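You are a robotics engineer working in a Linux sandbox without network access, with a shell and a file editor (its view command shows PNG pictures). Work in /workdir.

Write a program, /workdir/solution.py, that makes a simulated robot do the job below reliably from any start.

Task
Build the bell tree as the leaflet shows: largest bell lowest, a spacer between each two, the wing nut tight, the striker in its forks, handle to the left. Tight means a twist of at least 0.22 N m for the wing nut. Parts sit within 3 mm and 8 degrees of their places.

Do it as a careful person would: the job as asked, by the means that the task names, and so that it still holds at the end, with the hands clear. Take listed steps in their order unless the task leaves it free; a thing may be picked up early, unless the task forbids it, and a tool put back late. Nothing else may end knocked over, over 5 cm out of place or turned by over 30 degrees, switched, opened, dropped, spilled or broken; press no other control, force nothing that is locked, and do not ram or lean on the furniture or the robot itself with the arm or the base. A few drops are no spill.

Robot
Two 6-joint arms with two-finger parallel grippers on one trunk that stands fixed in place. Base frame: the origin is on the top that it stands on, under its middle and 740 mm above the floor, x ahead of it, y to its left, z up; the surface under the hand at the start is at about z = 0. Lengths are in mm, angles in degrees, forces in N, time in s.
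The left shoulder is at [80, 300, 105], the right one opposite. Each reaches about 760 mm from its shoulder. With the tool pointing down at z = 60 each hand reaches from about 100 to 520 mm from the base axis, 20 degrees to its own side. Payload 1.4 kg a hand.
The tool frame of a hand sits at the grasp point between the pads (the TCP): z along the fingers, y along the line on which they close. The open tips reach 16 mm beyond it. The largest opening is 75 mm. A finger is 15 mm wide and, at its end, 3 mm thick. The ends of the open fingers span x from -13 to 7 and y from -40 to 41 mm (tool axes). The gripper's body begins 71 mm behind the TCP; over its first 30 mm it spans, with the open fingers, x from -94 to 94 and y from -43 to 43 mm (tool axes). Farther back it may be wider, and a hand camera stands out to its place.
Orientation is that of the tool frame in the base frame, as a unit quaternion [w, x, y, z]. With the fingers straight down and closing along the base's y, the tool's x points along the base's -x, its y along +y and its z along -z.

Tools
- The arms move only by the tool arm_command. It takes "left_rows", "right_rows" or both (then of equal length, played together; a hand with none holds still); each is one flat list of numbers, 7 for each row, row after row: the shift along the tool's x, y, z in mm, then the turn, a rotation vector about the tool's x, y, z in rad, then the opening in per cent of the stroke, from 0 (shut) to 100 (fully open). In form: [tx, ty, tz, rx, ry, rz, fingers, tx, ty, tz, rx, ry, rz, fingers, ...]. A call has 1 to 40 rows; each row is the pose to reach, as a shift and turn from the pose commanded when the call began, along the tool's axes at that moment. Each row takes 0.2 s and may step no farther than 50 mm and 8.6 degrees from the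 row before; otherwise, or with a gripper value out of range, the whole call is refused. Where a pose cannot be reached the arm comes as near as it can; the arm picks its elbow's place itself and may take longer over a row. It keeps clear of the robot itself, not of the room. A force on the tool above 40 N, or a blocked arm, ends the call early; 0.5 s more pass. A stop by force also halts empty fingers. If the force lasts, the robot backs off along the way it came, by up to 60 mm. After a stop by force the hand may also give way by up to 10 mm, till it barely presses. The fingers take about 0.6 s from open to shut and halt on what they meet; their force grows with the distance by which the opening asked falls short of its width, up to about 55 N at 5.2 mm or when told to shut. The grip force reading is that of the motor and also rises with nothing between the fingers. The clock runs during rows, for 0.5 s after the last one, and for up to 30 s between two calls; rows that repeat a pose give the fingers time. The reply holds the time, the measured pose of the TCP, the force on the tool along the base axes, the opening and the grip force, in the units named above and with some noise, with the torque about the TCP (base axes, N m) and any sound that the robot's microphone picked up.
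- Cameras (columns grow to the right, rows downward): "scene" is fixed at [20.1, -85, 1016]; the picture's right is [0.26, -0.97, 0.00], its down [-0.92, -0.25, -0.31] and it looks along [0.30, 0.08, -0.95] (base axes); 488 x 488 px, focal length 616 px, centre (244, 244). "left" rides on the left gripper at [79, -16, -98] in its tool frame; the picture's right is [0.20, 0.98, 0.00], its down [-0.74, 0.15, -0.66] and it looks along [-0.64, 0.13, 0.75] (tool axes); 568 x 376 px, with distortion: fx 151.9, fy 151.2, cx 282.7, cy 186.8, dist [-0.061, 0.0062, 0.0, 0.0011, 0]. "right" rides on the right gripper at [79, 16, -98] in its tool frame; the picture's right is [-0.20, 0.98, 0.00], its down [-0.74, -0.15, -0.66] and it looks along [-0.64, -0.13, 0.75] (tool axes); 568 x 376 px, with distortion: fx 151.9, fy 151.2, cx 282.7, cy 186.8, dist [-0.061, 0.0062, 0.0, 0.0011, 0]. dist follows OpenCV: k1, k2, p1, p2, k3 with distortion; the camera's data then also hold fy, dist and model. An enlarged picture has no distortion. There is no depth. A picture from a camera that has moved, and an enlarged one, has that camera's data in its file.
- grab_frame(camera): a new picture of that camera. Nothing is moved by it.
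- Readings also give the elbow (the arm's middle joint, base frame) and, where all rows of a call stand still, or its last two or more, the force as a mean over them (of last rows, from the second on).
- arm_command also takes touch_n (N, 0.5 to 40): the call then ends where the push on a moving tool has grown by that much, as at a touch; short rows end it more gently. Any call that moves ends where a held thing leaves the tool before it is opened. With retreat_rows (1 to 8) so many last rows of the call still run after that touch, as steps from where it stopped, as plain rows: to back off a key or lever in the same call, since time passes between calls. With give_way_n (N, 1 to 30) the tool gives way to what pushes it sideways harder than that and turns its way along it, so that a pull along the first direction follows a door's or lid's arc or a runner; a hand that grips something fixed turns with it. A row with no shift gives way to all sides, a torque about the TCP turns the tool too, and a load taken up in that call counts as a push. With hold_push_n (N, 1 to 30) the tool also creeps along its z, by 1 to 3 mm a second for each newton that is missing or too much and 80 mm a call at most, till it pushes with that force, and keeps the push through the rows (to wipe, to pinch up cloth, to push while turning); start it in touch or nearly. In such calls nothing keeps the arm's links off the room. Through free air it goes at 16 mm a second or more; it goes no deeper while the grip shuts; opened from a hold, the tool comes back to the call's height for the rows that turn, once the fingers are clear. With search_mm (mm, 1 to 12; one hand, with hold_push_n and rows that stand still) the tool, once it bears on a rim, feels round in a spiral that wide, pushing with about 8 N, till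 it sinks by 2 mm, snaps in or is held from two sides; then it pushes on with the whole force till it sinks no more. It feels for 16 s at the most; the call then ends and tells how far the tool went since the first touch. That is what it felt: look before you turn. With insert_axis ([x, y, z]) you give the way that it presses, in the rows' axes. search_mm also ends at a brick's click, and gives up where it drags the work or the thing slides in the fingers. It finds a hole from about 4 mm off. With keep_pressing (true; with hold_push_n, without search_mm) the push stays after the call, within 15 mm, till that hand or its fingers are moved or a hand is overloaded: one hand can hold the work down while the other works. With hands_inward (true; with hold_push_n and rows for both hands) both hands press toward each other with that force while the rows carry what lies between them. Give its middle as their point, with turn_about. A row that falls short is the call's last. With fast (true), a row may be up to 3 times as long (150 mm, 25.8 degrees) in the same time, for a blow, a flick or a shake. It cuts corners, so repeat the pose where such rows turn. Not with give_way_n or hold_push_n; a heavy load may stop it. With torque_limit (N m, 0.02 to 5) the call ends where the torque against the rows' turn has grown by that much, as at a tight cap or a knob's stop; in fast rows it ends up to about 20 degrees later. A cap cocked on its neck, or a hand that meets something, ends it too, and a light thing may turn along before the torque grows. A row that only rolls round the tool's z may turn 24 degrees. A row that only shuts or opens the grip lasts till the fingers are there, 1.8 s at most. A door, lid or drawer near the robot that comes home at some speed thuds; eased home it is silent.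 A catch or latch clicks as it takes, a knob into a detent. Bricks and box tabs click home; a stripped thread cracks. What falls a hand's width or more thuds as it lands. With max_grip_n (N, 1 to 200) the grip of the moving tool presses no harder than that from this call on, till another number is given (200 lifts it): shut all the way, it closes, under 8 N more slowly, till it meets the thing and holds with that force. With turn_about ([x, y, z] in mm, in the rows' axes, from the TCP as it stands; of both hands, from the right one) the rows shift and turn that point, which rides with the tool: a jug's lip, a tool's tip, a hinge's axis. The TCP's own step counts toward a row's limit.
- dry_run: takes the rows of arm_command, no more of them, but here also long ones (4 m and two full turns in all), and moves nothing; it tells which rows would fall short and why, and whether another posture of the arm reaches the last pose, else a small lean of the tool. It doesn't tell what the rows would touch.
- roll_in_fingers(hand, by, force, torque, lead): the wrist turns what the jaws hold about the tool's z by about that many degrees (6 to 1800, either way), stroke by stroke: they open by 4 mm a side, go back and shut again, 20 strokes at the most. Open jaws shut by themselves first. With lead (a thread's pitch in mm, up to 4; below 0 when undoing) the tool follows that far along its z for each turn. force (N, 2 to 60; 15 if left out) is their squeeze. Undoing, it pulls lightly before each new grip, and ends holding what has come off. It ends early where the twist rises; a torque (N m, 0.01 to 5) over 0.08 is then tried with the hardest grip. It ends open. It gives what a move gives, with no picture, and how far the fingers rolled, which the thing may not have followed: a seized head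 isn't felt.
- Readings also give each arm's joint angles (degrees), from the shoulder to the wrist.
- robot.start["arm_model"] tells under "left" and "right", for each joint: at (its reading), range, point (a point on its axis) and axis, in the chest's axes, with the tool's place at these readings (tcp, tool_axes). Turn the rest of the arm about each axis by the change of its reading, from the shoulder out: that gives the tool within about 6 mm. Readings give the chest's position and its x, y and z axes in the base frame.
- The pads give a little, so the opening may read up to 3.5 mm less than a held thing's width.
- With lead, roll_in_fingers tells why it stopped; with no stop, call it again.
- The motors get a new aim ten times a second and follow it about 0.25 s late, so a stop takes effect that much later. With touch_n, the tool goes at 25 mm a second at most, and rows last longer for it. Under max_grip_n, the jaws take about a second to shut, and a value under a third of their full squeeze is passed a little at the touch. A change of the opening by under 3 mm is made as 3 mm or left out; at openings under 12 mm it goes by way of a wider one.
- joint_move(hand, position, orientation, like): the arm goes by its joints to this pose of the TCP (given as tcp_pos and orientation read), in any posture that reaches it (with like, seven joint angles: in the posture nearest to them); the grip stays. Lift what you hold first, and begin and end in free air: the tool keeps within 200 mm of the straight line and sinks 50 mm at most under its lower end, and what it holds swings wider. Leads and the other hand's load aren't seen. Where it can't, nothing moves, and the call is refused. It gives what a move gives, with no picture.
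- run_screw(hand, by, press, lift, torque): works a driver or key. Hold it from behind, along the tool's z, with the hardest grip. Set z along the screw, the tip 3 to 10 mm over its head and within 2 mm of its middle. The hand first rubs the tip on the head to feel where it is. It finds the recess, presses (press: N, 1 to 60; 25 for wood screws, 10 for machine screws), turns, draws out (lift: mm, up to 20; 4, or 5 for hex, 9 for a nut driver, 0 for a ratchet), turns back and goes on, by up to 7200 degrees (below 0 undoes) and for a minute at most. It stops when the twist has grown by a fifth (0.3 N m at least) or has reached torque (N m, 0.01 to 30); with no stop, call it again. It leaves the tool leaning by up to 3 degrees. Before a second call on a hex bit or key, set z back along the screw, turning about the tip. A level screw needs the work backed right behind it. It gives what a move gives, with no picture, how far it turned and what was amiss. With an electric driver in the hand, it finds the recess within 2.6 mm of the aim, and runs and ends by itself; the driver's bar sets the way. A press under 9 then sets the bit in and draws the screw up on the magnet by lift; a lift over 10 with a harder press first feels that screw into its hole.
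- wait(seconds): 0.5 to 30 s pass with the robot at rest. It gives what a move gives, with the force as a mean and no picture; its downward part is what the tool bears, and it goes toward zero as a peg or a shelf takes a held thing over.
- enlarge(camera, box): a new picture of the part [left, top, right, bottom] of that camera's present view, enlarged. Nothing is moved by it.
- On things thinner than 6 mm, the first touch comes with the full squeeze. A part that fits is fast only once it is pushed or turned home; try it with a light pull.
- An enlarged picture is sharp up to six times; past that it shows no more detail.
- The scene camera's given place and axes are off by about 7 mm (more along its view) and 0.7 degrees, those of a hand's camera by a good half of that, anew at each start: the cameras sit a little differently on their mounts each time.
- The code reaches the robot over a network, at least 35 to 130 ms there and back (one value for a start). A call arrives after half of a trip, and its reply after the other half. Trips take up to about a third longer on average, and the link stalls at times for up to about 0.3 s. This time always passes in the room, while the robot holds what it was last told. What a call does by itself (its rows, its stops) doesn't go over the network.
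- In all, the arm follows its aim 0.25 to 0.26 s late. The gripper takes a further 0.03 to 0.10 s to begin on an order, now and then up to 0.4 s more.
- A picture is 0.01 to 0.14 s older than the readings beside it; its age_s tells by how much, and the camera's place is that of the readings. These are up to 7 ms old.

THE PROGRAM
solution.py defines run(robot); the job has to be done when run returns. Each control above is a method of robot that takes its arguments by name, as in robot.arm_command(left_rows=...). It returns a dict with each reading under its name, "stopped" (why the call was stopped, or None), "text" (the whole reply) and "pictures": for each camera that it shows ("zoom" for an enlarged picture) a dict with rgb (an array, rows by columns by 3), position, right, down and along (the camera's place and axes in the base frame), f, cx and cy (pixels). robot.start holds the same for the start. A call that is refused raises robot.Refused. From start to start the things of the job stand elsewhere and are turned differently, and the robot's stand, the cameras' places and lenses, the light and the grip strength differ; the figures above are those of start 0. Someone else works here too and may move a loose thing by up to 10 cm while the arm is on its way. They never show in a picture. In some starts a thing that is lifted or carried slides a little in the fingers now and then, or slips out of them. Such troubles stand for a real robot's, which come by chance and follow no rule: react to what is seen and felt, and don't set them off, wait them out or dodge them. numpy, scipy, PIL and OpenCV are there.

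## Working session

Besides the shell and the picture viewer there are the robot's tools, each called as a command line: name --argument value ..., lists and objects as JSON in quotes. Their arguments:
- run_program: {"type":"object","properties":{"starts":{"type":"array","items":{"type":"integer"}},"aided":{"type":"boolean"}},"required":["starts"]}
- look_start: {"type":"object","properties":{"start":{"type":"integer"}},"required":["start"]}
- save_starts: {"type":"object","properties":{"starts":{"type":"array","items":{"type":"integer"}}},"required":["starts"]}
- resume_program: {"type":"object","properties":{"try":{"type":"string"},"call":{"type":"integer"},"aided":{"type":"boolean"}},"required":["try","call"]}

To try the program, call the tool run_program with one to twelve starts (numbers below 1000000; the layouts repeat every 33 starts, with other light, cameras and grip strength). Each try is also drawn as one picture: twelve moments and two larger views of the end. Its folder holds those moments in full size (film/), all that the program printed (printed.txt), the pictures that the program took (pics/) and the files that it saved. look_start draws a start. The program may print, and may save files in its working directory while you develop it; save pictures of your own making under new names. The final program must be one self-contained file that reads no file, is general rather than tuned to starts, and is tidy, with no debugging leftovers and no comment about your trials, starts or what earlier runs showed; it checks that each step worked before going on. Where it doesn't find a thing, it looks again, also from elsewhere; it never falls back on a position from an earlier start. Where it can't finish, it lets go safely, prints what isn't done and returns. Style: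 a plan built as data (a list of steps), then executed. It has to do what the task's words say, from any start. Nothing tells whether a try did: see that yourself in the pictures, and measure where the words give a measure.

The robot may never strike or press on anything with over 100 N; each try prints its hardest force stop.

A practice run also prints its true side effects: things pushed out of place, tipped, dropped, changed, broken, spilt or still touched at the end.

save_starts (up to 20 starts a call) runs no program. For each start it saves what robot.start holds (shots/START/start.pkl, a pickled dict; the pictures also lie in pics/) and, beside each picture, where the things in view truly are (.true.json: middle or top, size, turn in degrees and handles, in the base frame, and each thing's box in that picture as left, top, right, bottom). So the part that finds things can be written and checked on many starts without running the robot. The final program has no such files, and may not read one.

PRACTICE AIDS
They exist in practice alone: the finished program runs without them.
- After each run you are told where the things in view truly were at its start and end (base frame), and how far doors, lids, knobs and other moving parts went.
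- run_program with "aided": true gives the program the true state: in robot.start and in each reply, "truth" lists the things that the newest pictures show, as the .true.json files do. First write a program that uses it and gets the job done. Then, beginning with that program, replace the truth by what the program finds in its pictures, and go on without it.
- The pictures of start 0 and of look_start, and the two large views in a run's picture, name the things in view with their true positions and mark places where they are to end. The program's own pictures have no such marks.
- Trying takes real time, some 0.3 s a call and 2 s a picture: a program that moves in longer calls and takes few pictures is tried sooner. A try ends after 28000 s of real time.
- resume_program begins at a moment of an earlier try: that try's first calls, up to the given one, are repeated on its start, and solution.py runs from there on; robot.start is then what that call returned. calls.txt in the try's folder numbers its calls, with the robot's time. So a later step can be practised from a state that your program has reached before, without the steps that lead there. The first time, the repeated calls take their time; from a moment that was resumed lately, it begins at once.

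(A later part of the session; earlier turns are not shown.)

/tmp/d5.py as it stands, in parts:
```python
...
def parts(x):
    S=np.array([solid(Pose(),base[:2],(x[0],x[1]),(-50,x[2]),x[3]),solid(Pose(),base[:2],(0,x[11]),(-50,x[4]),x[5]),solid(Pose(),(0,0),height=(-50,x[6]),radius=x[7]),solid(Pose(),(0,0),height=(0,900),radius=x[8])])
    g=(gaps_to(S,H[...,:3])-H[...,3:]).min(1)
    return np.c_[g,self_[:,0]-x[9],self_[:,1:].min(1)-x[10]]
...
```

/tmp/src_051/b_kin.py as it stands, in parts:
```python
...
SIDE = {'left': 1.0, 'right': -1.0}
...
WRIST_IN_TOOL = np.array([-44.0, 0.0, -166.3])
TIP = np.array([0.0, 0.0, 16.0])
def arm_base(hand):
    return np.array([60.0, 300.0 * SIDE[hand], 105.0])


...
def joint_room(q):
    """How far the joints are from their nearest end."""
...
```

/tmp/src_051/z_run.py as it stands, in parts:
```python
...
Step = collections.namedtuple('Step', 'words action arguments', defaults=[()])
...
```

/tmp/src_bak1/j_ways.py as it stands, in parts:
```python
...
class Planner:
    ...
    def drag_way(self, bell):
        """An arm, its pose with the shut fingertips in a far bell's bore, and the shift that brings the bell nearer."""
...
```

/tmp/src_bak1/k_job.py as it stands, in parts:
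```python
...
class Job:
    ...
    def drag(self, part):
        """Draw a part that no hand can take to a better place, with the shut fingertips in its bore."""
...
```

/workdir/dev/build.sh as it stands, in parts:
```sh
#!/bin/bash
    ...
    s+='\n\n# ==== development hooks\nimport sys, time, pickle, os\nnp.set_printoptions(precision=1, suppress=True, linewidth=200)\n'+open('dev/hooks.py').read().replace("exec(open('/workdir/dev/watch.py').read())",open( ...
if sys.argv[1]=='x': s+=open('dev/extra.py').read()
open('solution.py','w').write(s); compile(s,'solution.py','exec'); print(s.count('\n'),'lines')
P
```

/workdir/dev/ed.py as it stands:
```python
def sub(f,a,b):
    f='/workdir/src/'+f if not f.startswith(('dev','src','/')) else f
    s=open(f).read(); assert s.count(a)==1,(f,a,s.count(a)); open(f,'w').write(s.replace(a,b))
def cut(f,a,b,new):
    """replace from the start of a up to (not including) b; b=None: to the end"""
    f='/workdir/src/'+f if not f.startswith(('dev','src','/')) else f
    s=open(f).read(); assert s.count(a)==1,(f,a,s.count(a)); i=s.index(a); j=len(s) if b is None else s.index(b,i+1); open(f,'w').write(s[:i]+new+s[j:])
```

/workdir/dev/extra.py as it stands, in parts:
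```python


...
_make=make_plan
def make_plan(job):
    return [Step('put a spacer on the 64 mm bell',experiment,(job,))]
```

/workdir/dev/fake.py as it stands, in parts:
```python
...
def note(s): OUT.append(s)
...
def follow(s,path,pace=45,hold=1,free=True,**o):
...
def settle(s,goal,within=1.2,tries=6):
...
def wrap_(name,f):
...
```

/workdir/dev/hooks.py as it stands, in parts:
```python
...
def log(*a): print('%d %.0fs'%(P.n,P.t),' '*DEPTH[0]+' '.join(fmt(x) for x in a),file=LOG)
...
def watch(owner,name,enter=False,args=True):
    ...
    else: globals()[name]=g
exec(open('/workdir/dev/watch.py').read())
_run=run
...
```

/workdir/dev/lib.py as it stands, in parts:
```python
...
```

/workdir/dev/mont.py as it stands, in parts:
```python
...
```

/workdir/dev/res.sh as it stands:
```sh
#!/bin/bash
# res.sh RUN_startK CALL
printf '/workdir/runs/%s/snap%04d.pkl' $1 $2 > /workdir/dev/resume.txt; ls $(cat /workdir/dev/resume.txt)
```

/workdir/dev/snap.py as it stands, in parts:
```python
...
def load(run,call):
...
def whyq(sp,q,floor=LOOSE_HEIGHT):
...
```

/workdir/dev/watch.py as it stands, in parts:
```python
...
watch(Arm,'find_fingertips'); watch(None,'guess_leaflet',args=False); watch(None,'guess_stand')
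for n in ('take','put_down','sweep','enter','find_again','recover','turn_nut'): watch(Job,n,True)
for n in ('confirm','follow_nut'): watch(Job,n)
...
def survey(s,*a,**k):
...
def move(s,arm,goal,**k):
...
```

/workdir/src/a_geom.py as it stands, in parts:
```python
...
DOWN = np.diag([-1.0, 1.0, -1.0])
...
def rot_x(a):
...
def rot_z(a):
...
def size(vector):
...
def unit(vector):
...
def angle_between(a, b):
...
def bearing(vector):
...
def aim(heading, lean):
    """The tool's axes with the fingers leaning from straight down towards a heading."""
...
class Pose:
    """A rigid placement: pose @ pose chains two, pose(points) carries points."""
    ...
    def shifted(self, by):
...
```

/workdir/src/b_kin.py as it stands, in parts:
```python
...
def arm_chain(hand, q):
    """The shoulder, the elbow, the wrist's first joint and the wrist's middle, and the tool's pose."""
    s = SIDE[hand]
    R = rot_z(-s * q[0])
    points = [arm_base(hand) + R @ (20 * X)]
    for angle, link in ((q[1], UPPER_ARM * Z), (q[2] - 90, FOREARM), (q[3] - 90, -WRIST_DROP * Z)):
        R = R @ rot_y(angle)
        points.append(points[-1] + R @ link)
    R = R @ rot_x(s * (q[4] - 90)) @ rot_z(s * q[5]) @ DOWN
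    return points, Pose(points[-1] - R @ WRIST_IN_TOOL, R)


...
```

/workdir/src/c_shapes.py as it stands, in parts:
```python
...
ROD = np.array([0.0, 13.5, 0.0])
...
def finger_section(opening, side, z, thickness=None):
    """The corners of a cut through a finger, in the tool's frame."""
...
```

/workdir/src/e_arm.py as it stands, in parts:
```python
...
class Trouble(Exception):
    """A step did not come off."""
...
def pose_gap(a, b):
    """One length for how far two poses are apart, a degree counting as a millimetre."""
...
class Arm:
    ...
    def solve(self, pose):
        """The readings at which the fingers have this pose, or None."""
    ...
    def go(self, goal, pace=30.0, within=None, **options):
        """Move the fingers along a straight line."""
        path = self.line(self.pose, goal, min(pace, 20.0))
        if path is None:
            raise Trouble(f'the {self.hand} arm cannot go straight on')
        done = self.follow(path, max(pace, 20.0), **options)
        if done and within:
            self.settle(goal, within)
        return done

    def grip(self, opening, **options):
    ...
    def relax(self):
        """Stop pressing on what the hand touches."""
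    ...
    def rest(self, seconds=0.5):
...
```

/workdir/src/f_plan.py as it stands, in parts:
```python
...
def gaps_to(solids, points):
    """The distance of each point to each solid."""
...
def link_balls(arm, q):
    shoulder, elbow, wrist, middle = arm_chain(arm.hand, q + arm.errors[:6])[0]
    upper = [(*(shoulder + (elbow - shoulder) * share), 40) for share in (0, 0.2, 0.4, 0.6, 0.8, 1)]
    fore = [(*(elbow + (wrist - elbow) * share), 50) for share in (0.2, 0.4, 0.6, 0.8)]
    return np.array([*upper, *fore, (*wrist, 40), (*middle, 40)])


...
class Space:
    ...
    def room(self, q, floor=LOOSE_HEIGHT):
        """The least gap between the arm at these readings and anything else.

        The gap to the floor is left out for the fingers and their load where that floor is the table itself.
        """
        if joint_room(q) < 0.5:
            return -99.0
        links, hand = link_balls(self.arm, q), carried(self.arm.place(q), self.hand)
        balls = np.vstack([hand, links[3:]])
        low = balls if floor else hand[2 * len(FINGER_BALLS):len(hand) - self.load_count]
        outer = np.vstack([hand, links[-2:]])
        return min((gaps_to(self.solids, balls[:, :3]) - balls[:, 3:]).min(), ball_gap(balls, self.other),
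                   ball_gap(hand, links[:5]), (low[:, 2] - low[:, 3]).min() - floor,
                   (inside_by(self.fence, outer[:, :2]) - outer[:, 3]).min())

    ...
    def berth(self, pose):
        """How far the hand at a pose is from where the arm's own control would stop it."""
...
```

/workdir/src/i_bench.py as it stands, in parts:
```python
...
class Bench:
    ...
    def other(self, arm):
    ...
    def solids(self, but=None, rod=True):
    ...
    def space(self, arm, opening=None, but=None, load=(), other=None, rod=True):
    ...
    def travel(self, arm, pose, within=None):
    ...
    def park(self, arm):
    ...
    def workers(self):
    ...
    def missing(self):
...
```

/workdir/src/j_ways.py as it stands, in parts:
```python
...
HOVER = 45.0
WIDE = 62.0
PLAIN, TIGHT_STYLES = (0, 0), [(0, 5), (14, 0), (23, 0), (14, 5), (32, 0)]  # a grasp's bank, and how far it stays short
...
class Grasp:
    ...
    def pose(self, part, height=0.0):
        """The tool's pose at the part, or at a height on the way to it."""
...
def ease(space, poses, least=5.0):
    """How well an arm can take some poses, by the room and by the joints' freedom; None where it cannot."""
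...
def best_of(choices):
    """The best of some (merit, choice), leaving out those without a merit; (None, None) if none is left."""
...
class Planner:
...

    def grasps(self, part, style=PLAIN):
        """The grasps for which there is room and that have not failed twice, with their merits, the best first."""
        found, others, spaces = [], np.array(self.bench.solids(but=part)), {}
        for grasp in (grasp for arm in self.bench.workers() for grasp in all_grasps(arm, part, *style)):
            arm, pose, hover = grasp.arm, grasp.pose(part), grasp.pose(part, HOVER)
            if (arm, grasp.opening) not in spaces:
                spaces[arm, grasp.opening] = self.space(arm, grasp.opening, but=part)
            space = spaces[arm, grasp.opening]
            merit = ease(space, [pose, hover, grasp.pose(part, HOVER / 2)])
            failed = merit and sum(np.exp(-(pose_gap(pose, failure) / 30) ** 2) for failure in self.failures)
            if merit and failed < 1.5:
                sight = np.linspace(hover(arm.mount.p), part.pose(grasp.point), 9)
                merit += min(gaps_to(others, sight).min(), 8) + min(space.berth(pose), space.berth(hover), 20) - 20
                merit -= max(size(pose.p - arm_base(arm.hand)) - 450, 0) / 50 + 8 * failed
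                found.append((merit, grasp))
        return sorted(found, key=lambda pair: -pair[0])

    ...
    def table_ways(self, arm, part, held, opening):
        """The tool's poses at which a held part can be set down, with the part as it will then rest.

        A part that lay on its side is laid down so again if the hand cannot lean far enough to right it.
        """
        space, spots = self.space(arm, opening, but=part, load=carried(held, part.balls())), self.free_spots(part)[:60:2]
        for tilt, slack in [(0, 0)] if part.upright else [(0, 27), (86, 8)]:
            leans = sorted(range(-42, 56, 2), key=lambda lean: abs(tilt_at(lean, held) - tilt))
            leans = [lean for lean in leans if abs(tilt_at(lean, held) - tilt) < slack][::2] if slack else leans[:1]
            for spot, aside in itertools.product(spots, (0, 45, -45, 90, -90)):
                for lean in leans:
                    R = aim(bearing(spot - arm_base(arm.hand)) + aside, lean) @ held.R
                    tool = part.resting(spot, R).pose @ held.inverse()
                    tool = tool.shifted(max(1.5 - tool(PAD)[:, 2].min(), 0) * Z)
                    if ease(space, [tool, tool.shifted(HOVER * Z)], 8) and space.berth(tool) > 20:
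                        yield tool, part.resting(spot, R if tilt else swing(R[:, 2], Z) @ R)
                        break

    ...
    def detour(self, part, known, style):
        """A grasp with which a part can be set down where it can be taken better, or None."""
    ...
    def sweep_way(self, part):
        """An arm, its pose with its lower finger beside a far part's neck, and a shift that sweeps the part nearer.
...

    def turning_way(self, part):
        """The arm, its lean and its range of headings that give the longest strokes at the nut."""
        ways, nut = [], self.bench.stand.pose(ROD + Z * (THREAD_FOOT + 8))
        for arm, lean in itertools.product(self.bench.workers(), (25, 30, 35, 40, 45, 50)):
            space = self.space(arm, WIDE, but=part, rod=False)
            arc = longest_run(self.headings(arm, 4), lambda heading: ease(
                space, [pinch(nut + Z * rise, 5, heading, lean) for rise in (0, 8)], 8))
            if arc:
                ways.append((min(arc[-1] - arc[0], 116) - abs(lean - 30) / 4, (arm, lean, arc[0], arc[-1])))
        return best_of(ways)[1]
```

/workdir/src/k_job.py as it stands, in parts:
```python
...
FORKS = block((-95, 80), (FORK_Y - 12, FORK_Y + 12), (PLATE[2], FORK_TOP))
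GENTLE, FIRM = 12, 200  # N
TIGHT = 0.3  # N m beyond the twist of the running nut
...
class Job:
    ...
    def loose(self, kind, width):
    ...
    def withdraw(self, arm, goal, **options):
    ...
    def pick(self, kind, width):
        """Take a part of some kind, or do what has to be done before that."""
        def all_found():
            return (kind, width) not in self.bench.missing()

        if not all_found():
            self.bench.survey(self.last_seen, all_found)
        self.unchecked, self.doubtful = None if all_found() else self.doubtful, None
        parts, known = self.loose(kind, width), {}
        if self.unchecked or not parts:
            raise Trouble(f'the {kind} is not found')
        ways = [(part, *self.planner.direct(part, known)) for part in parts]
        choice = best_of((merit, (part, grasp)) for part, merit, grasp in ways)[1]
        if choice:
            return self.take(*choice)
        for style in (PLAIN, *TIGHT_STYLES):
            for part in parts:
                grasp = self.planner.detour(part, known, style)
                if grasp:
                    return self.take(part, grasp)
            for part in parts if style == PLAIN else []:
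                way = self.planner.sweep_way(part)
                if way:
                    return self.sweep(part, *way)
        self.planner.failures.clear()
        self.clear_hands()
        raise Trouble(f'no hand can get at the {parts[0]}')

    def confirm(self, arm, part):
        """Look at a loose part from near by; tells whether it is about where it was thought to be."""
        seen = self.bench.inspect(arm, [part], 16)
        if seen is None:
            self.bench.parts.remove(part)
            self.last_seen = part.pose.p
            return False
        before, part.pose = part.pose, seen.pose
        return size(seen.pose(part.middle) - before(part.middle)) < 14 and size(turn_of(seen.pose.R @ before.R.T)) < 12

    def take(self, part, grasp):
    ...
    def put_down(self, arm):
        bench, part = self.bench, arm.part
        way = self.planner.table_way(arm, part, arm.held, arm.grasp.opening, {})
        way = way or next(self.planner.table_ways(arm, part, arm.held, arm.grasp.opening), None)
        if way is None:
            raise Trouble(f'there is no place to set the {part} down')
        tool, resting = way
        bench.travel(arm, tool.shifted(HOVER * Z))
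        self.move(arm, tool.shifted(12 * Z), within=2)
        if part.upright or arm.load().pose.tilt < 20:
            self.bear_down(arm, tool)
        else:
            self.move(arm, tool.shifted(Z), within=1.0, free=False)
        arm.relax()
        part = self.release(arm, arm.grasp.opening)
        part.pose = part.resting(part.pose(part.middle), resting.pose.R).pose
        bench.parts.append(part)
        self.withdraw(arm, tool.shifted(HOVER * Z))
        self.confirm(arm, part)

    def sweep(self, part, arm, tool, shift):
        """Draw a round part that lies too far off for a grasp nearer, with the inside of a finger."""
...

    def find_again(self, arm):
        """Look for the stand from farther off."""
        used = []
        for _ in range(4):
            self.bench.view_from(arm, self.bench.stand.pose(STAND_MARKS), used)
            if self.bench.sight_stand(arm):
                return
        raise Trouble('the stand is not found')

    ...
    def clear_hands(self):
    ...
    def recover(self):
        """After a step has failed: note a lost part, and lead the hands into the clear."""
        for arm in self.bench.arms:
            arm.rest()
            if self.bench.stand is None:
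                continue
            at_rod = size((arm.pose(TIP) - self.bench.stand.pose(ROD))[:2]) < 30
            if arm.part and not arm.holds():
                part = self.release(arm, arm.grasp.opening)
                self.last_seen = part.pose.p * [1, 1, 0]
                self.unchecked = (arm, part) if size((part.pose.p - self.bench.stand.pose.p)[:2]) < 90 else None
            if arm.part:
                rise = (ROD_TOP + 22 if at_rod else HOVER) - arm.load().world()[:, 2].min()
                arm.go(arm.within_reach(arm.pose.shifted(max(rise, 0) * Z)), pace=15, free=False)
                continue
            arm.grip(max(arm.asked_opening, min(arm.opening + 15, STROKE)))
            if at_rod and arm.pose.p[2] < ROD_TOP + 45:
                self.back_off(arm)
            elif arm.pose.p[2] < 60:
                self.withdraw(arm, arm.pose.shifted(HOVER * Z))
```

```bash
cd /workdir && cat > /tmp/t3.py <<'E'
import sys; sys.path.insert(0,'/workdir/dev')
from snap import *
job=load('057_start231',749); b=job.bench; arm=b.arms[0]
print('stand',b.stand.pose.p,b.stand.pose(ROD))
sp=b.space(arm,41,but=job.loose('nut',0)[0])
for q in ([43.9,20.1,104.,54.9,57.1,68.1],[42.8,19.,106.,54.5,57.1,68.2]):
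    q=np.array(q); print(whyq(sp,q,0)); L=link_balls(arm,q); print(L[6:]); print((gaps_to(sp.solids,L[6:,:3])-L[6:,3:]).min(1))
E
python3 /tmp/t3.py; sed -n '/^799 /,/^802 /p' runs/057_start231/stops.txt | grep -v "^right" | cut -c1-300 | head -30; ls runs/057_start231/film/ runs/057_start231/d08[01]*
```

```text
stand [371.7   7.9   0. ] [376.57  -4.69   0.  ]
(-23.2, 'other', None, 33.1)
[[171.65 190.77 335.54  50.  ]
 [205.34 157.8  317.57  50.  ]
 [239.03 124.84 299.59  50.  ]
 [272.73  91.87 281.61  50.  ]
 [306.42  58.91 263.63  40.  ]
 [303.96  61.31 189.71  40.  ]]
[174.62 176.97 170.81 122.41  84.73  41.49]
(-14.0, 'other', None, 33.5)
[[170.03 196.41 336.47  50.  ]
 [204.14 164.29 317.75  50.  ]
 [238.25 132.18 299.04  50.  ]
 [272.36 100.07 280.32  50.  ]
 [306.47  67.96 261.6   40.  ]
 [303.5   70.75 187.72  40.  ]]
[177.78 180.04 174.72 126.46  88.02  46.58]
799 t: 1050.9
left_tcp_pos: [214.5, -21.2, 73.5]
left_orientation: [-0.23, -0.199, 0.938, -0.165]
left_ft_force: [1.3, 2.2, 2.3]
left_moment: [0.08, 0.05, 0.03]
left_opening: 40.9
left_grip_force: 14.4
left_joint angles: [43.8, 20.0, 0.0, 104.1, 54.8, 57.1, 68.2]
left_elbow: [140.0, 223.1, 353.1]
left joints allow a turn about the tool's z of: [200.0, -40.0]
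the left forearm leant on something, up to 38 N
chest position: [0.0, -0.0, 105.1]
chest axes: [[1.0, -0.0001, 0.0001], [0.0001, 1.0, 0.0], [-0.0001, 0.0, 1.0]]
hardest press of base, trunk or arm so far: 38 N
stops so far: 1
stopped in row 3 (left hand): the arm was blocked (forearm on something outside); the commanded pose is now the measured one [[ 53.2  32.6 110.1  58.4  57.1  68.2]]
802 t: 1054.8
runs/057_start231/d0807_227_inspect.jpg
runs/057_start231/d0810_228_inspect.jpg
runs/057_start231/d0810_over0.jpg
runs/057_start231/d0814_229_inspect.jpg

runs/057_start231/film/:
00_0s.png
01_48s.png
02_94s.png
03_186s.png
04_283s.png
05_408s.png
06_652s.png
07_848s.png
08_1047s.png
09_1290s.png
10_1517s.png
11_1828s.png
```

```bash
cd /workdir && python3 dev/mont.py /tmp/m.png 2 1.3 runs/057_start231/film/08_1047s.png runs/057_start231/film/07_848s.png runs/057_start231/d0807_227_inspect.jpg runs/057_start231/d0810_over0.jpg; sed -n '/^799 /,/^802 /p' runs/057_start231/stops.txt | grep "^right" | cut -c1-200; sed -n 795,802p runs/057_start231/calls.txt | cut -c1-100;  cat runs/057_start231/printed.txt | tail -5
```

```text
right_tcp_pos: [265.4, -298.5, 272.6]
right_orientation: [0.265, 0.002, 0.964, -0.001]
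right_ft_force: [1.2, 0.9, 1.5]
right_moment: [0.0, 0.03, 0.03]
right_opening: 34.7
right_grip_force: 0.1
right_joint angles: [0.8, -22.4, 0.0, 89.0, 82.6, 90.6, 0.9]
right_elbow: [-20.9, -300.9, 349.0]
795 1040.6 s enlarge
796 1047.1 s arm_command
797 1048.7 s arm_command
798 1049.7 s arm_command
799 1050.9 s arm_command
800 1051.8 s joint_move
801 1053.4 s arm_command
802 1054.8 s arm_command
The bell tree is built.
```

View /tmp/m.png

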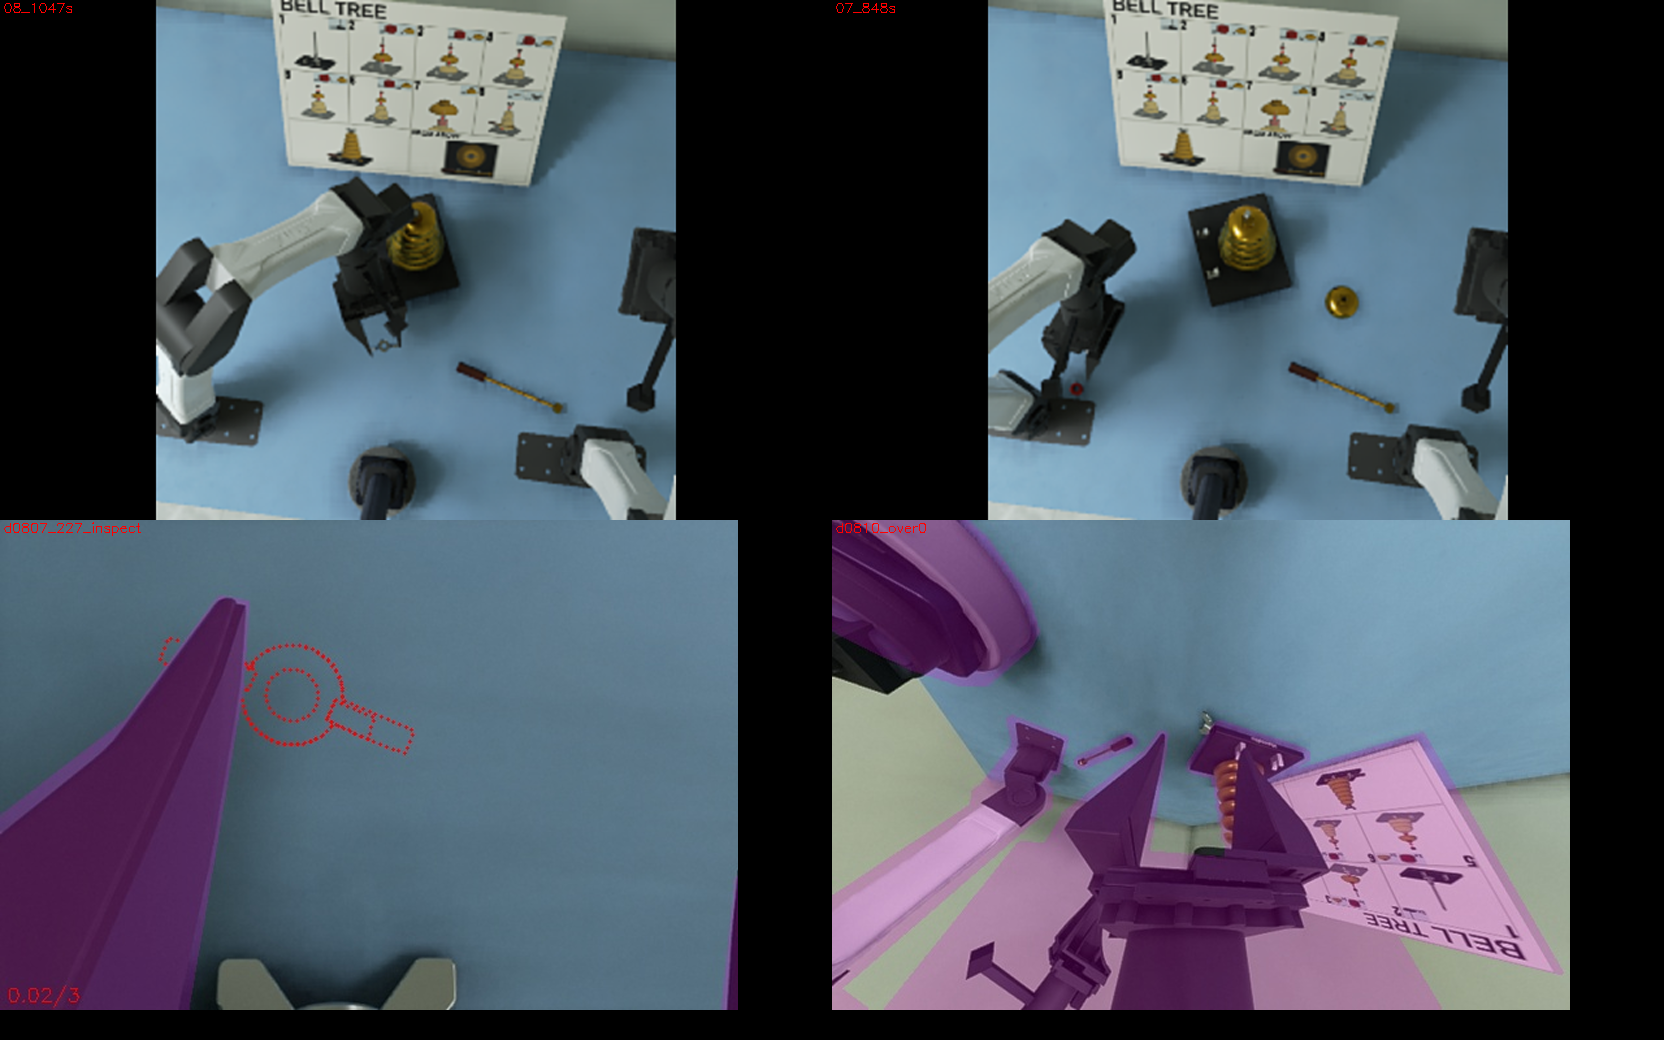

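```bash
cd /workdir && grep -n "arm_chain\|link_balls\|sweep" src/*.py dev/watch.py dev/fake.py | cut -c1-140; cat > /tmp/e3.py <<'E'
import sys; sys.path.insert(0,'dev')
from ed import *
f='src/b_kin.py'
sub(f,'''"""The shoulder, the elbow, the wrist's first joint and the wrist's middle, and the tool's pose."""''','''"""The shoulder, the elbow, the wrist's first joint, its middle and the motor ahead of that; and the tool's pose."""''')
sub(f,"""    R = R @ rot_x(s * (q[4] - 90)) @ rot_z(s * q[5]) @ DOWN
    return points, Pose(points[-1] - R @ WRIST_IN_TOOL, R)
""","""    tool = R @ rot_x(s * (q[4] - 90)) @ rot_z(s * q[5]) @ DOWN
    return points + [points[-1] + R @ (60 * X)], Pose(points[-1] - tool @ WRIST_IN_TOOL, tool)
""")
f='src/f_plan.py'
sub(f,"shoulder, elbow, wrist, middle = arm_chain","shoulder, elbow, wrist, middle, motor = arm_chain")
sub(f,"(*wrist, 40), (*middle, 40)])","(*wrist, 40), (*middle, 40), (*motor, 40)])")
sub(f,"outer = np.vstack([hand, links[-2:]])","outer = np.vstack([hand, links[-3:]])")
f='src/e_arm.py'
sub(f,"""        done = self.follow(path, max(pace, 20.0), **options)
        if done and within:
            self.settle(goal, within)
        return done
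""","""        if self.follow(path, max(pace, 20.0), **options) and within:
            self.settle(goal, within)
        return self.sent is not None
""")
f='src/j_ways.py'
sub(f,"""    def grasps(self, part, style=PLAIN):""",'''    def failed_at(self, pose):
        """How often something has failed with the hand at about this pose."""
        return sum(np.exp(-(pose_gap(pose, failure) / 30) ** 2) for failure in self.failures)

    def grasps(self, part, style=PLAIN):''')
sub(f,"merit and sum(np.exp(-(pose_gap(pose, failure) / 30) ** 2) for failure in self.failures)","merit and self.failed_at(pose)")
sub(f,"8) and space.berth(tool) > 20:","8) and space.berth(tool) > 20 and self.failed_at(tool) < 0.2:")
sub(f,"    def turning_way(self",'''    def drag_way(self, part):
        """An arm, its pose with a fingertip in the bore of a far part, and a shift that draws the part nearer; or None.

        The hand lies low and is rolled, which lifts its camera off the table.
        """
        ways, bore, others = [], part.pose(part.top * Z), np.array(self.bench.solids(but=part))
        least = min(max(part.width, 20) / 2 + 4, gaps_to(others, part.pose(10 * Z)).min() - 1)
        for arm in self.bench.workers():
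            space, outward = self.space(arm, WIDE, but=part), bearing(bore - arm_base(arm.hand))
            for aside, lean, roll in itertools.product(range(-30, 31, 10), range(50, 81, 5), (-65, -50, -35, 35, 50, 65)):
                R, along = aim(outward + aside, lean) @ rot_z(roll), rot_z(outward + aside) @ X
                corners = np.vstack([finger_section(WIDE, side, TIP[2]) for side in (1, -1)]) @ R.T
                tool = Pose(bore + 3 * along - corners[corners[:, 2].argmin()], R)
                shifts = np.outer(range(-10, -91, -10), along)
                free = np.cumprod(gaps_to(others, part.pose(10 * Z) + shifts).min(1) > least).sum()
                if free > 2:
                    shift = shifts[free - 1]
                    merit = ease(space, [tool.shifted(by) for by in (15 * Z, -6 * Z, shift - 6 * Z)], 8)
                    ways.append((merit and merit + 2 * free - lean / 2 - 8 * self.failed_at(tool), (arm, tool, shift)))
        return best_of(ways)[1]

    def turning_way(self''')
f='src/k_job.py'
sub(f,"""        bench.travel(arm, tool.shifted(HOVER * Z))
        self.move(arm, tool.shifted(12 * Z), within=2)
""","""        self.planner.failures.append(tool)
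        bench.travel(arm, tool.shifted(HOVER * Z))
        self.move(arm, tool.shifted(12 * Z), within=2)
        if pose_gap(arm.pose, tool.shifted(12 * Z)) > 10:
            raise Trouble(f'the {part} does not come down to the table')
        self.planner.failures.pop()
""")
sub(f,"    def find_again(self",'''    def drag(self, part, arm, tool, shift):
        """Draw a round part that lies too far off for a grasp nearer, with a fingertip pressed into its bore."""
        bench, offset = self.bench, tool.shifted(-part.pose.p)
        bench.park(bench.other(arm))
        self.planner.failures.append(tool)
        arm.asked_opening = WIDE
        bench.travel(arm, tool.shifted(30 * Z), within=3)
        for height in (12, 4):
            if not self.confirm(arm, part) or joint_room(arm.solve(offset.shifted(part.pose.p + height * Z))) < 1:
                return
            self.move(arm, offset.shifted(part.pose.p + height * Z), within=1.5)
        tool = offset.shifted(part.pose.p)
        self.move(arm, tool.shifted(-PRESS * Z), pace=6, free=False)
        self.move(arm, tool.shifted(shift - PRESS * Z), pace=6, free=False)
        part.pose = part.pose.shifted((arm.pose.p - tool.p) * [1, 1, 0] - 4 * unit(shift))
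        self.withdraw(arm, arm.pose.shifted(30 * Z))
        self.confirm(arm, part)

    def find_again(self''')
sub(f,"GENTLE, FIRM =","PRESS = 12\nGENTLE, FIRM =")
sub('dev/watch.py',"'put_down','sweep',","'put_down','sweep','drag',")
open('dev/extra.py','w').write('''
def make_plan(job):
    def trial(width,press):
        global PRESS
        PRESS=press
        for _ in range(3):
            if ('bell',width) in job.bench.missing(): job.bench.survey(job.last_seen)
            part=job.loose('bell',width)[0]; p=part.pose.p
            way=job.planner.drag_way(part)
            log('WAY',part,way and (way[1],way[2]), way and angle_between(way[1].R[:,2],-Z))
            if not way: return
            job.drag(part,*way)
            log('RESULT',width,press,p,part.pose.p,part in job.bench.parts)
            if size(p-part.pose.p)>30 and part in job.bench.parts: break
    return [Step('put the 96 mm bell on the rod',lambda: job.pick('bell',96) ),Step('a',trial,(96,12)),Step('b',trial,(64,12)),Step('c',trial,(80,6)),Step('d',trial,(56,18)),Step('e',job.stack,('bell',96))]
''')
E
python3 /tmp/e3.py; cat > /tmp/t4.py <<'E'
import sys; sys.path.insert(0,'/workdir/dev')
from snap import *
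def show(job,p):
    t=time.time(); w=job.planner.drag_way(p)
    print(p,p.pose.p,'->',w and (w[0].hand,w[1].p,round(angle_between(w[1].R[:,2],-Z)),w[2],w[0].solve(w[1])),round(time.time()-t,1))
job=load('057_start225',63); p=job.loose('bell',96)[0]
for xy in ((745,-229,0),(757,-223,9.8),(770,-229,0)):
    p.pose=Pose(xy); show(job,p)
for w in (64,80,56): show(job,job.loose('bell',w)[0])
job=load('057_start229',536); p=job.loose('bell',64)[0]
for xy in (p.pose.p,(751,-275,6),(810,-327,0),(830,-327,0)):
    p.pose=Pose(xy); show(job,p)
job=load('057_start231',749); b=job.bench; arm=b.arms[0]; sp=b.space(arm,41,but=job.loose('nut',0)[0])
L=link_balls(arm,np.array([43.9,20.1,104.,54.9,57.1,68.1])); print(L[-1],(gaps_to(sp.solids,L[-1:,:3])-L[-1:,3:]).min(1))
E
python3 /tmp/t4.py
```

```text
src/b_kin.py:15:def arm_chain(hand, q):
src/b_kin.py:28:    return arm_chain(hand, q)[1]
src/f_plan.py:40:def link_balls(arm, q):
src/f_plan.py:41:    shoulder, elbow, wrist, middle = arm_chain(arm.hand, q + arm.errors[:6])[0]
src/f_plan.py:65:        self.other = np.vstack([link_balls(other, other.q), carried(other.pose, hand_balls(other, other.opening))])
src/f_plan.py:75:        links, hand = link_balls(self.arm, q), carried(self.arm.place(q), self.hand)
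src/h_find.py:11:        joints = [foot, *arm_chain(arm.hand, arm.q + arm.errors[:6])[0]]
src/j_ways.py:244:    def sweep_way(self, part):
src/j_ways.py:245:        """An arm, its pose with its lower finger beside a far part's neck, and a shift that sweeps the part nearer.
src/k_job.py:93:                way = self.planner.sweep_way(part)
src/k_job.py:95:                    return self.sweep(part, *way)
src/k_job.py:170:    def sweep(self, part, arm, tool, shift):
dev/watch.py:5:for n in ('take','put_down','sweep','enter','find_again','recover','turn_nut'): watch(Job,n,True)
dev/fake.py:57:wrap_('put_down',lambda s,a: note('PUT')); wrap_('sweep',lambda s,*a: note('SWEEP'))
96 mm bell [ 745. -229.    0.] -> ('right', array([ 741.68, -246.8 ,   67.93]), 70, array([-89.77,   6.41,  -0.  ]), array([  8.75,  64.14,  50.57,   3.08, 101.01, -46.16])) 0.3
96 mm bell [ 757.  -223.     9.8] -> ('right', array([ 750.96, -240.64,   77.17]), 75, array([-89.81,   5.8 ,  -0.  ]), array([  9.25,  65.17,  50.88,  -3.39, 101.46, -47.34])) 0.3
96 mm bell [ 770. -229.    0.] -> None 0.3
64 mm bell [ 715.38 -348.4     0.15] -> ('right', array([ 720.04, -338.  ,   63.62]), 60, array([-69.64,  -7.05,  -0.  ]), array([-10.5 ,  61.54,  49.95,  16.62,  74.91,  56.32])) 0.5
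80 mm bell [ 666.39 -449.87    0.15] -> ('right', array([ 681.54, -445.67,   66.62]), 50, array([-64.01,  28.33,  -0.  ]), array([-15.6 ,  55.3 ,  53.77,  28.37,  95.23,  70.19])) 0.6
56 mm bell [ 580.97 -352.25   -0.18] -> ('right', array([ 588.7 , -376.52,   53.16]), 50, array([-89.75,  -6.73,  -0.  ]), array([ -8.31,  32.65,  93.1 ,  12.03,  79.27, -43.31])) 0.8
64 mm bell [ 786.26 -327.57    0.82] -> ('right', array([ 782.69, -317.61,   63.72]), 75, array([-89.94,   3.41,  -0.  ]), array([-5.36, 69.75, 47.18, -7.54, 85.16, 63.06])) 0.3
64 mm bell [ 751. -275.    6.] -> ('right', array([ 751.2 , -256.99,   66.25]), 65, array([-89.94,  -3.25,  -0.  ]), array([ 0.13, 62.53, 49.92,  6.91, 86.48, 47.98])) 0.4
64 mm bell [ 810. -327.    0.] -> None 0.2
64 mm bell [ 830. -327.    0.] -> None 0.2
[346.81  19.4  186.93  40.  ] [-4.81]
```

```bash
cd /workdir && dev/build.sh x && dev/res.sh 057_start225 63
```

```text
2720 lines
/workdir/runs/057_start225/snap0063.pkl
```

resume_program --try "057_start225" --call 63

```text
start 225: the program ran to its end; ended at 305 s after 165 calls; force stops 0; side effects: none; picture: runs/058_start225/film.png
truly, at the start (base frame, mm): bell tree stand middle [394.0, -294.0, 89.0], turned -141.0 degrees; cup bell middle [647.0, -230.0, 18.0], turned -61.0 degrees; spacer middle [324.0, -180.0, 5.0], turned -26.0 degrees; cup bell middle [250.0, 105.0, 17.0], turned -59.0 degrees; spacer middle [313.0, -55.0, 5.0], turned 47.0 degrees; cup bell middle [663.0, -448.0, 16.0], turned -45.0 degrees; spacer middle [164.0, -203.0, 5.0], turned -30.0 degrees; cup bell middle [421.0, -46.0, 15.0], turned -97.0 degrees; spacer middle [237.0, -74.0, 5.0], turned -26.0 degrees; cup bell middle [712.0, -348.0, 14.0], turned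 -49.0 degrees; cup bell middle [578.0, -351.0, 13.0], turned -29.0 degrees; striker middle [519.0, -459.0, 7.0], turned -19.0 degrees; wing nut middle [327.0, -111.0, 9.0], turned -69.0 degrees; leaflet middle [545.0, 81.0, 133.0], turned -48.0 degrees
truly, at the end (base frame, mm): bell tree stand middle [394.0, -294.0, 89.0], turned -141.0 degrees; cup bell middle [402.0, -304.0, 44.0], turned -127.0 degrees; spacer middle [324.0, -180.0, 5.0], turned -26.0 degrees; cup bell middle [250.0, 105.0, 17.0], turned -59.0 degrees; spacer middle [313.0, -55.0, 5.0], turned 47.0 degrees; cup bell middle [620.0, -429.0, 16.0], turned -45.0 degrees; spacer middle [164.0, -203.0, 5.0], turned -30.0 degrees; cup bell middle [421.0, -46.0, 15.0], turned -97.0 degrees; spacer middle [237.0, -74.0, 5.0], turned -26.0 degrees; cup bell middle [628.0, -304.0, 14.0], turned -47.0 degrees; cup bell middle [513.0, -353.0, 13.0], turned -28.0 degrees; striker middle [519.0, -459.0, 7.0], turned -19.0 degrees; wing nut middle [327.0, -111.0, 9.0], turned -69.0 degrees; leaflet middle [545.0, 81.0, 133.0], turned -48.0 degrees
The bell tree is built.
```

```bash
cd /workdir; sed -n '1,/STEP e/p' runs/058_start225/log.txt | grep -v "inspect\|scan" | cut -c1-175
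```

```text
63 0s STEP put the 96 mm bell on the rod
63 0s > take 96 mm bell<[ 651.  -226.3   -2. ] y-0 t0> right lean 50 turned 10 bank 0 short 0 at [ 0.   0.  30.5]
66 103s  confirm right 96 mm bell<[ 651.  -226.3   -2. ] y-0 t0> -> False  
66 103s STEP a
69 106s SURVEY 1 missing [] stand <[ 394.3 -293.3    0. ] y-141 t0>
69 106s WAY 96 mm bell<[ 756.9 -223.    10.7] y-0 t0> [<[ 750.6 -240.7   78.1] y-106 t105> [-89.8   5.8  -0. ]] 75.00
69 106s > drag 96 mm bell<[ 756.9 -223.    10.7] y-0 t0> right <[ 750.6 -240.7   78.1] y-106 t105> [-89.8   5.8  -0. ]
73 114s  confirm right 96 mm bell<[ 756.6 -223.3    4.2] y-0 t1> -> True  
74 116s  move z79 off [ 0.8 -0.4 -0.3] 0.5 deg op 62.20 F [0.4 0.4 1.4]
75 116s  confirm right 96 mm bell<[ 753.5 -223.9    3.3] y-0 t1> -> True  
76 117s  move z71 off [ 0.8 -0.8  0.7] 0.1 deg op 62.20 F [1.9 1.4 1.2]
77 119s  move z55 off [ 3.2 -0.9 13.2] 1.9 deg op 61.80 F [ 0.6 -0.1  2. ]
78 123s  move z55 off [ 8.6 -4.6  9.6] 3.3 deg op 61.80 F [4.5 0.7 1.1]
79 125s  move z94 off [  3.2  -0.2 -13.5] 0.4 deg op 62.20 F [-0.9  0.1 -2.2]
80 125s  confirm right 96 mm bell<[ 677.7 -219.5    1.6] y-0 t1> -> True  
80 125s RESULT 96 12 [ 756.9 -223.    10.7] [ 677.7 -219.5    1.6] True
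80 125s STEP b
80 125s WAY 64 mm bell<[ 715.4 -348.4    0.1] y-0 t0> [<[ 720.  -338.    63.6] y109 t120> [-69.6  -7.1  -0. ]] 60.00
80 125s > drag 64 mm bell<[ 715.4 -348.4    0.1] y-0 t0> right <[ 720.  -338.    63.6] y109 t120> [-69.6  -7.1  -0. ]
87 136s  confirm right 64 mm bell<[ 722.  -341.4    5.1] y0 t0> -> True  
90 140s  move z73 off [-0.7  0.8 -1. ] 0.3 deg op 62.20 F [-0.9 -0.8  0.1]
91 140s  confirm right 64 mm bell<[ 723.8 -342.3    5.1] y0 t0> -> True  
98 147s  move z65 off [ 1.3 -0.7 -1.6] 0.4 deg op 62.20 F [ 1.7 -0.4 -0.5]
99 149s  move z49 off [ 2.7  0.8 14.7] 1.3 deg op 62.20 F [0.3 0.1 1.5]
100 152s  move z49 off [ 0.3  5.8 -8.3] 0.9 deg op 62.20 F [ 4.4 -1.  -0.8]
101 154s  move z70 off [  2.7   0.7 -14.2] 0.5 deg op 62.20 F [-0.7  0.  -1.6]
102 154s  confirm right 64 mm bell<[ 696.9 -345.1    3.1] y0 t0> -> False  
102 154s RESULT 64 12 [ 715.4 -348.4    0.1] [ 696.9 -345.1    3.1] True
102 154s WAY 64 mm bell<[ 696.9 -345.1    3.1] y0 t0> [<[ 707.  -340.1   66.6] y69 t120> [-74.6  50.4  -0. ]] 60.00
102 154s > drag 64 mm bell<[ 696.9 -345.1    3.1] y0 t0> right <[ 707.  -340.1   66.6] y69 t120> [-74.6  50.4  -0. ]
105 159s  confirm right 64 mm bell<[ 697.7 -340.7    4.2] y-0 t0> -> True  
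110 164s  move z72 off [ 0.8  0.1 -0.7] 0.4 deg op 62.20 F [-3.6 -0.2 -0.1]
111 164s  confirm right 64 mm bell<[ 697.1 -342.1    3.7] y-0 t0> -> True  
118 172s  move z63 off [ 0.3 -2.2 -5.4] 1.0 deg op 62.20 F [-0.9  0.3 -1.9]
119 174s  move z47 off [ 0.8  2.5 11.1] 1.2 deg op 62.20 F [0.2 0.1 1.3]
120 178s  move z47 off [5.9 9.4 8.9] 3.4 deg op 61.80 F [ 4.9 -0.4  1.6]
121 179s  move z86 off [ -0.2  -0.1 -17.1] 1.5 deg op 62.20 F [-0.4 -0.6 -1.9]
122 179s  confirm right 64 mm bell<[ 635.8 -297.4    2.5] y-0 t0> -> True  
122 179s RESULT 64 12 [ 696.9 -345.1    3.1] [ 635.8 -297.4    2.5] True
122 179s STEP c
122 179s WAY 80 mm bell<[ 666.4 -449.9    0.1] y-0 t1> [<[ 681.5 -445.7   66.6] y83 t130> [-64.   28.3  -0. ]] 50.00
122 179s > drag 80 mm bell<[ 666.4 -449.9    0.1] y-0 t1> right <[ 681.5 -445.7   66.6] y83 t130> [-64.   28.3  -0. ]
130 189s  confirm right 80 mm bell<[ 675.1 -444.     5.2] y0 t0> -> True  
133 193s  move z73 off [-0.3  0.   1.3] 0.4 deg op 62.20 F [-1.5  0.2 -0.3]
134 193s  confirm right 80 mm bell<[ 674.3 -446.9    4.7] y-0 t0> -> True  
141 200s  move z65 off [-0.6  1.   1.7] 0.3 deg op 62.20 F [-0.8  0.4  1.5]
142 202s  move z55 off [-0.5  2.1  6.8] 0.5 deg op 62.20 F [0.1 0.  1.9]
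143 205s  move z55 off [7.  9.7 4.1] 2.3 deg op 61.80 F [ 4.2 -1.7  0.2]
144 207s  move z89 off [ -1.2  -1.6 -23.1] 2.1 deg op 62.20 F [-0.7 -1.2 -1.1]
145 207s  confirm right 80 mm bell<[ 629.7 -425.9    2.6] y-0 t0> -> True  
145 207s RESULT 80 6 [ 666.4 -449.9    0.1] [ 629.7 -425.9    2.6] True
145 207s STEP d
145 207s WAY 56 mm bell<[ 581.  -352.2   -0.2] y0 t0> [<[ 588.7 -376.5   53.2] y-128 t130> [-89.7  -6.7  -0. ]] 50.00
145 207s > drag 56 mm bell<[ 581.  -352.2   -0.2] y0 t0> right <[ 588.7 -376.5   53.2] y-128 t130> [-89.7  -6.7  -0. ]
148 214s  confirm right 56 mm bell<[ 585.  -347.3    1.9] y-0 t1> -> True  
155 222s  move z57 off [-0.5  1.  -2.5] 0.5 deg op 62.20 F [ 0.8 -0.6 -0.2]
156 222s  confirm right 56 mm bell<[ 585.3 -347.6    1.8] y-0 t1> -> True  
163 230s  move z49 off [-0.7  1.4 -2.7] 0.5 deg op 62.20 F [-1.2 -0.8 -1.3]
164 231s  move z27 off [ 6.9 -3.7 17.7] 2.8 deg op 61.80 F [-0.8 -0.1  4.7]
165 236s  move z27 off [18.  -6.4 16.9] 4.8 deg op 61.80 F [4.5 1.3 1.6]
166 237s  move z74 off [ -4.1   2.1 -14.6] 1.5 deg op 62.20 F [-0.7  1.1 -1.9]
167 237s  confirm right 56 mm bell<[ 521.2 -352.7    1.1] y-0 t1> -> True  
167 237s RESULT 56 18 [ 581.  -352.2   -0.2] [ 521.2 -352.7    1.1] True
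167 237s STEP e
```

```bash
cd /workdir && cat > /tmp/e4.py <<'E'
import sys; sys.path.insert(0,'dev')
from ed import *
f='src/j_ways.py'
cut(f,"    def sweep_way(self","    def drag_way(self","")
f='src/k_job.py'
cut(f,"    def sweep(self","    def drag(self","")
sub(f,"PRESS = 12\n","")
sub(f,"""        self.move(arm, tool.shifted(-PRESS * Z), pace=6, free=False)
        self.move(arm, tool.shifted(shift - PRESS * Z), pace=6, free=False)
""","""        for by in (-12 * Z, shift - 12 * Z):
            self.move(arm, tool.shifted(by), pace=6, free=False)
        arm.relax()
""")
cut(f,"        for style in (PLAIN, *TIGHT_STYLES):","    def confirm(self","""        for style, part in itertools.product((PLAIN, *TIGHT_STYLES), parts):
            far = min(size(part.pose.p - arm_base(hand)) for hand in SIDE) > 520
            grasp = None if far and style != PLAIN else self.planner.detour(part, known, style)
            if grasp:
                return self.take(part, grasp)
            way = far and style == PLAIN and kind in ('bell', 'spacer') and self.planner.drag_way(part)
            if way:
                return self.drag(part, *way)
        self.planner.failures.clear()
        self.lose(parts[0])
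        self.clear_hands()
        raise Trouble(f'no hand can get at the {parts[0]}')

    def lose(self, part):
        \"\"\"Give up what is known of a loose part, so that it is sought anew.\"\"\"
        self.bench.parts.remove(part)
        self.last_seen = part.pose.p

""")
sub(f,"""            self.bench.parts.remove(part)
            self.last_seen = part.pose.p
            return False
""","""            self.lose(part)
            return False
""")
sub(f,"""            arm.rest()
            if self.bench.stand is None:""","""            arm.rest()
            arm.relax()
            if self.bench.stand is None:""")
sub('dev/fake.py',"wrap_('sweep',lambda s,*a: note('SWEEP'))","wrap_('drag',lambda s,*a: note('DRAG'))")
sub('dev/sum.sh',"> sweep","> drag")
E
python3 /tmp/e4.py; cat > /tmp/t5.py <<'E'
import sys; sys.path.insert(0,'/workdir/dev')
from snap import *
def why_not(job,part):
    b=job.bench; arm=b.arms[1]; space=job.planner.space(arm,WIDE,but=part); bore=part.pose(part.top*Z); outward=bearing(bore-arm_base('right')); out=[]
    for aside, lean, roll in itertools.product(range(-30, 31, 10), range(50, 91, 5), (-80,-65, -50, -35, 35, 50, 65,80)):
        R, along = aim(outward + aside, lean) @ rot_z(roll), rot_z(outward + aside) @ X
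        corners = np.vstack([finger_section(WIDE, side, TIP[2]) for side in (1, -1)]) @ R.T
        tool = Pose(bore + 3 * along - corners[corners[:, 2].argmin()], R)
        qs=[arm.solve(tool.shifted(by)) for by in (15*Z,-6*Z,-50*along-6*Z)]
        if min(map(joint_room,qs))>2: 
            r=[space.room(q,0) for q in qs]; k=int(np.argmin(r)); out.append((round(r[k],1),aside,lean,roll,k,round(min(map(joint_room,qs))),whyq(space,qs[k],-50)))
    print(part.pose.p,len(out)); [print('  ',o) for o in sorted(out,key=lambda o:-o[0])[:4]]
job=load('057_start225',63); p=job.loose('bell',96)[0]
for xy in ((770,-229,0),(790,-229,0)):
    p.pose=Pose(xy); why_not(job,p)
job=load('057_start229',536); p=job.loose('bell',64)[0]
for xy in ((800,-327,0),(810,-327,0),(830,-327,0)):
    p.pose=Pose(xy); why_not(job,p)
E
python3 /tmp/t5.py
```

```text
[ 770. -229.    0.] 197
   (np.float64(4.9), 0, 75, -65, 2, 20, (4.9, 'solid', (33, array([552.,  74.,  28.])), 49.1))
   (np.float64(4.3), 0, 70, -65, 1, 5, (4.3, 'solid', (50, array([ 403., -304.,   89.])), 9.1))
   (np.float64(0.4), 10, 70, -80, 1, 17, (0.4, 'solid', (51, array([ 403., -304.,   89.])), 19.2))
   (np.float64(0.1), 0, 75, -50, 1, 18, (0.1, 'solid', (51, array([ 403., -304.,   89.])), 20.3))
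[ 790. -229.    0.] 110
   (np.float64(2.5), 0, 80, -65, 1, 12, (2.5, 'solid', (50, array([ 403., -304.,   89.])), 13.7))
   (np.float64(-1.4), 0, 85, -65, 2, 20, (-1.4, 'solid', (33, array([552.,  74.,  28.])), 48.8))
   (np.float64(-5.0), 0, 80, -50, 1, 11, (-5.0, 'solid', (50, array([ 403., -304.,   89.])), 12.8))
   (np.float64(-5.0), 0, 90, -65, 1, 25, (-5.0, 'solid', (43, array([ 715., -348.,    4.])), 24.7))
[ 800. -327.    0.] 134
   (np.float64(20.3), 0, 75, 80, 2, 7, (47.4, 'solid', (52, array([ 435., -242.,  102.])), 40.3))
   (np.float64(20.3), 20, 75, -80, 2, 14, (41.8, 'solid', (53, array([ 435., -242.,  100.])), 30.4))
   (np.float64(20.3), 30, 75, -80, 2, 5, (44.4, 'solid', (33, array([ 559., -327.,    4.])), 25.7))
   (np.float64(17.0), 20, 75, -65, 2, 5, (51.6, 'solid', (52, array([ 435., -242.,   89.])), 39.1))
[ 810. -327.    0.] 94
   (np.float64(14.6), 20, 75, -80, 1, 2, (14.6, 'solid', (51, array([ 435., -242.,  100.])), 4.2))
   (np.float64(11.3), 0, 80, 80, 2, 7, (36.5, 'solid', (52, array([ 435., -242.,  100.])), 39.9))
   (np.float64(11.3), 20, 80, -80, 2, 13, (32.7, 'solid', (52, array([ 435., -242.,  100.])), 32.5))
   (np.float64(11.3), 30, 80, -80, 1, 4, (24.7, 'solid', (51, array([ 435., -242.,  100.])), 5.2))
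[ 830. -327.    0.] 1
   (np.float64(-18.7), 10, 90, -80, 1, 2, (-18.7, 'solid', (51, array([ 435., -242.,  100.])), 2.2))
```

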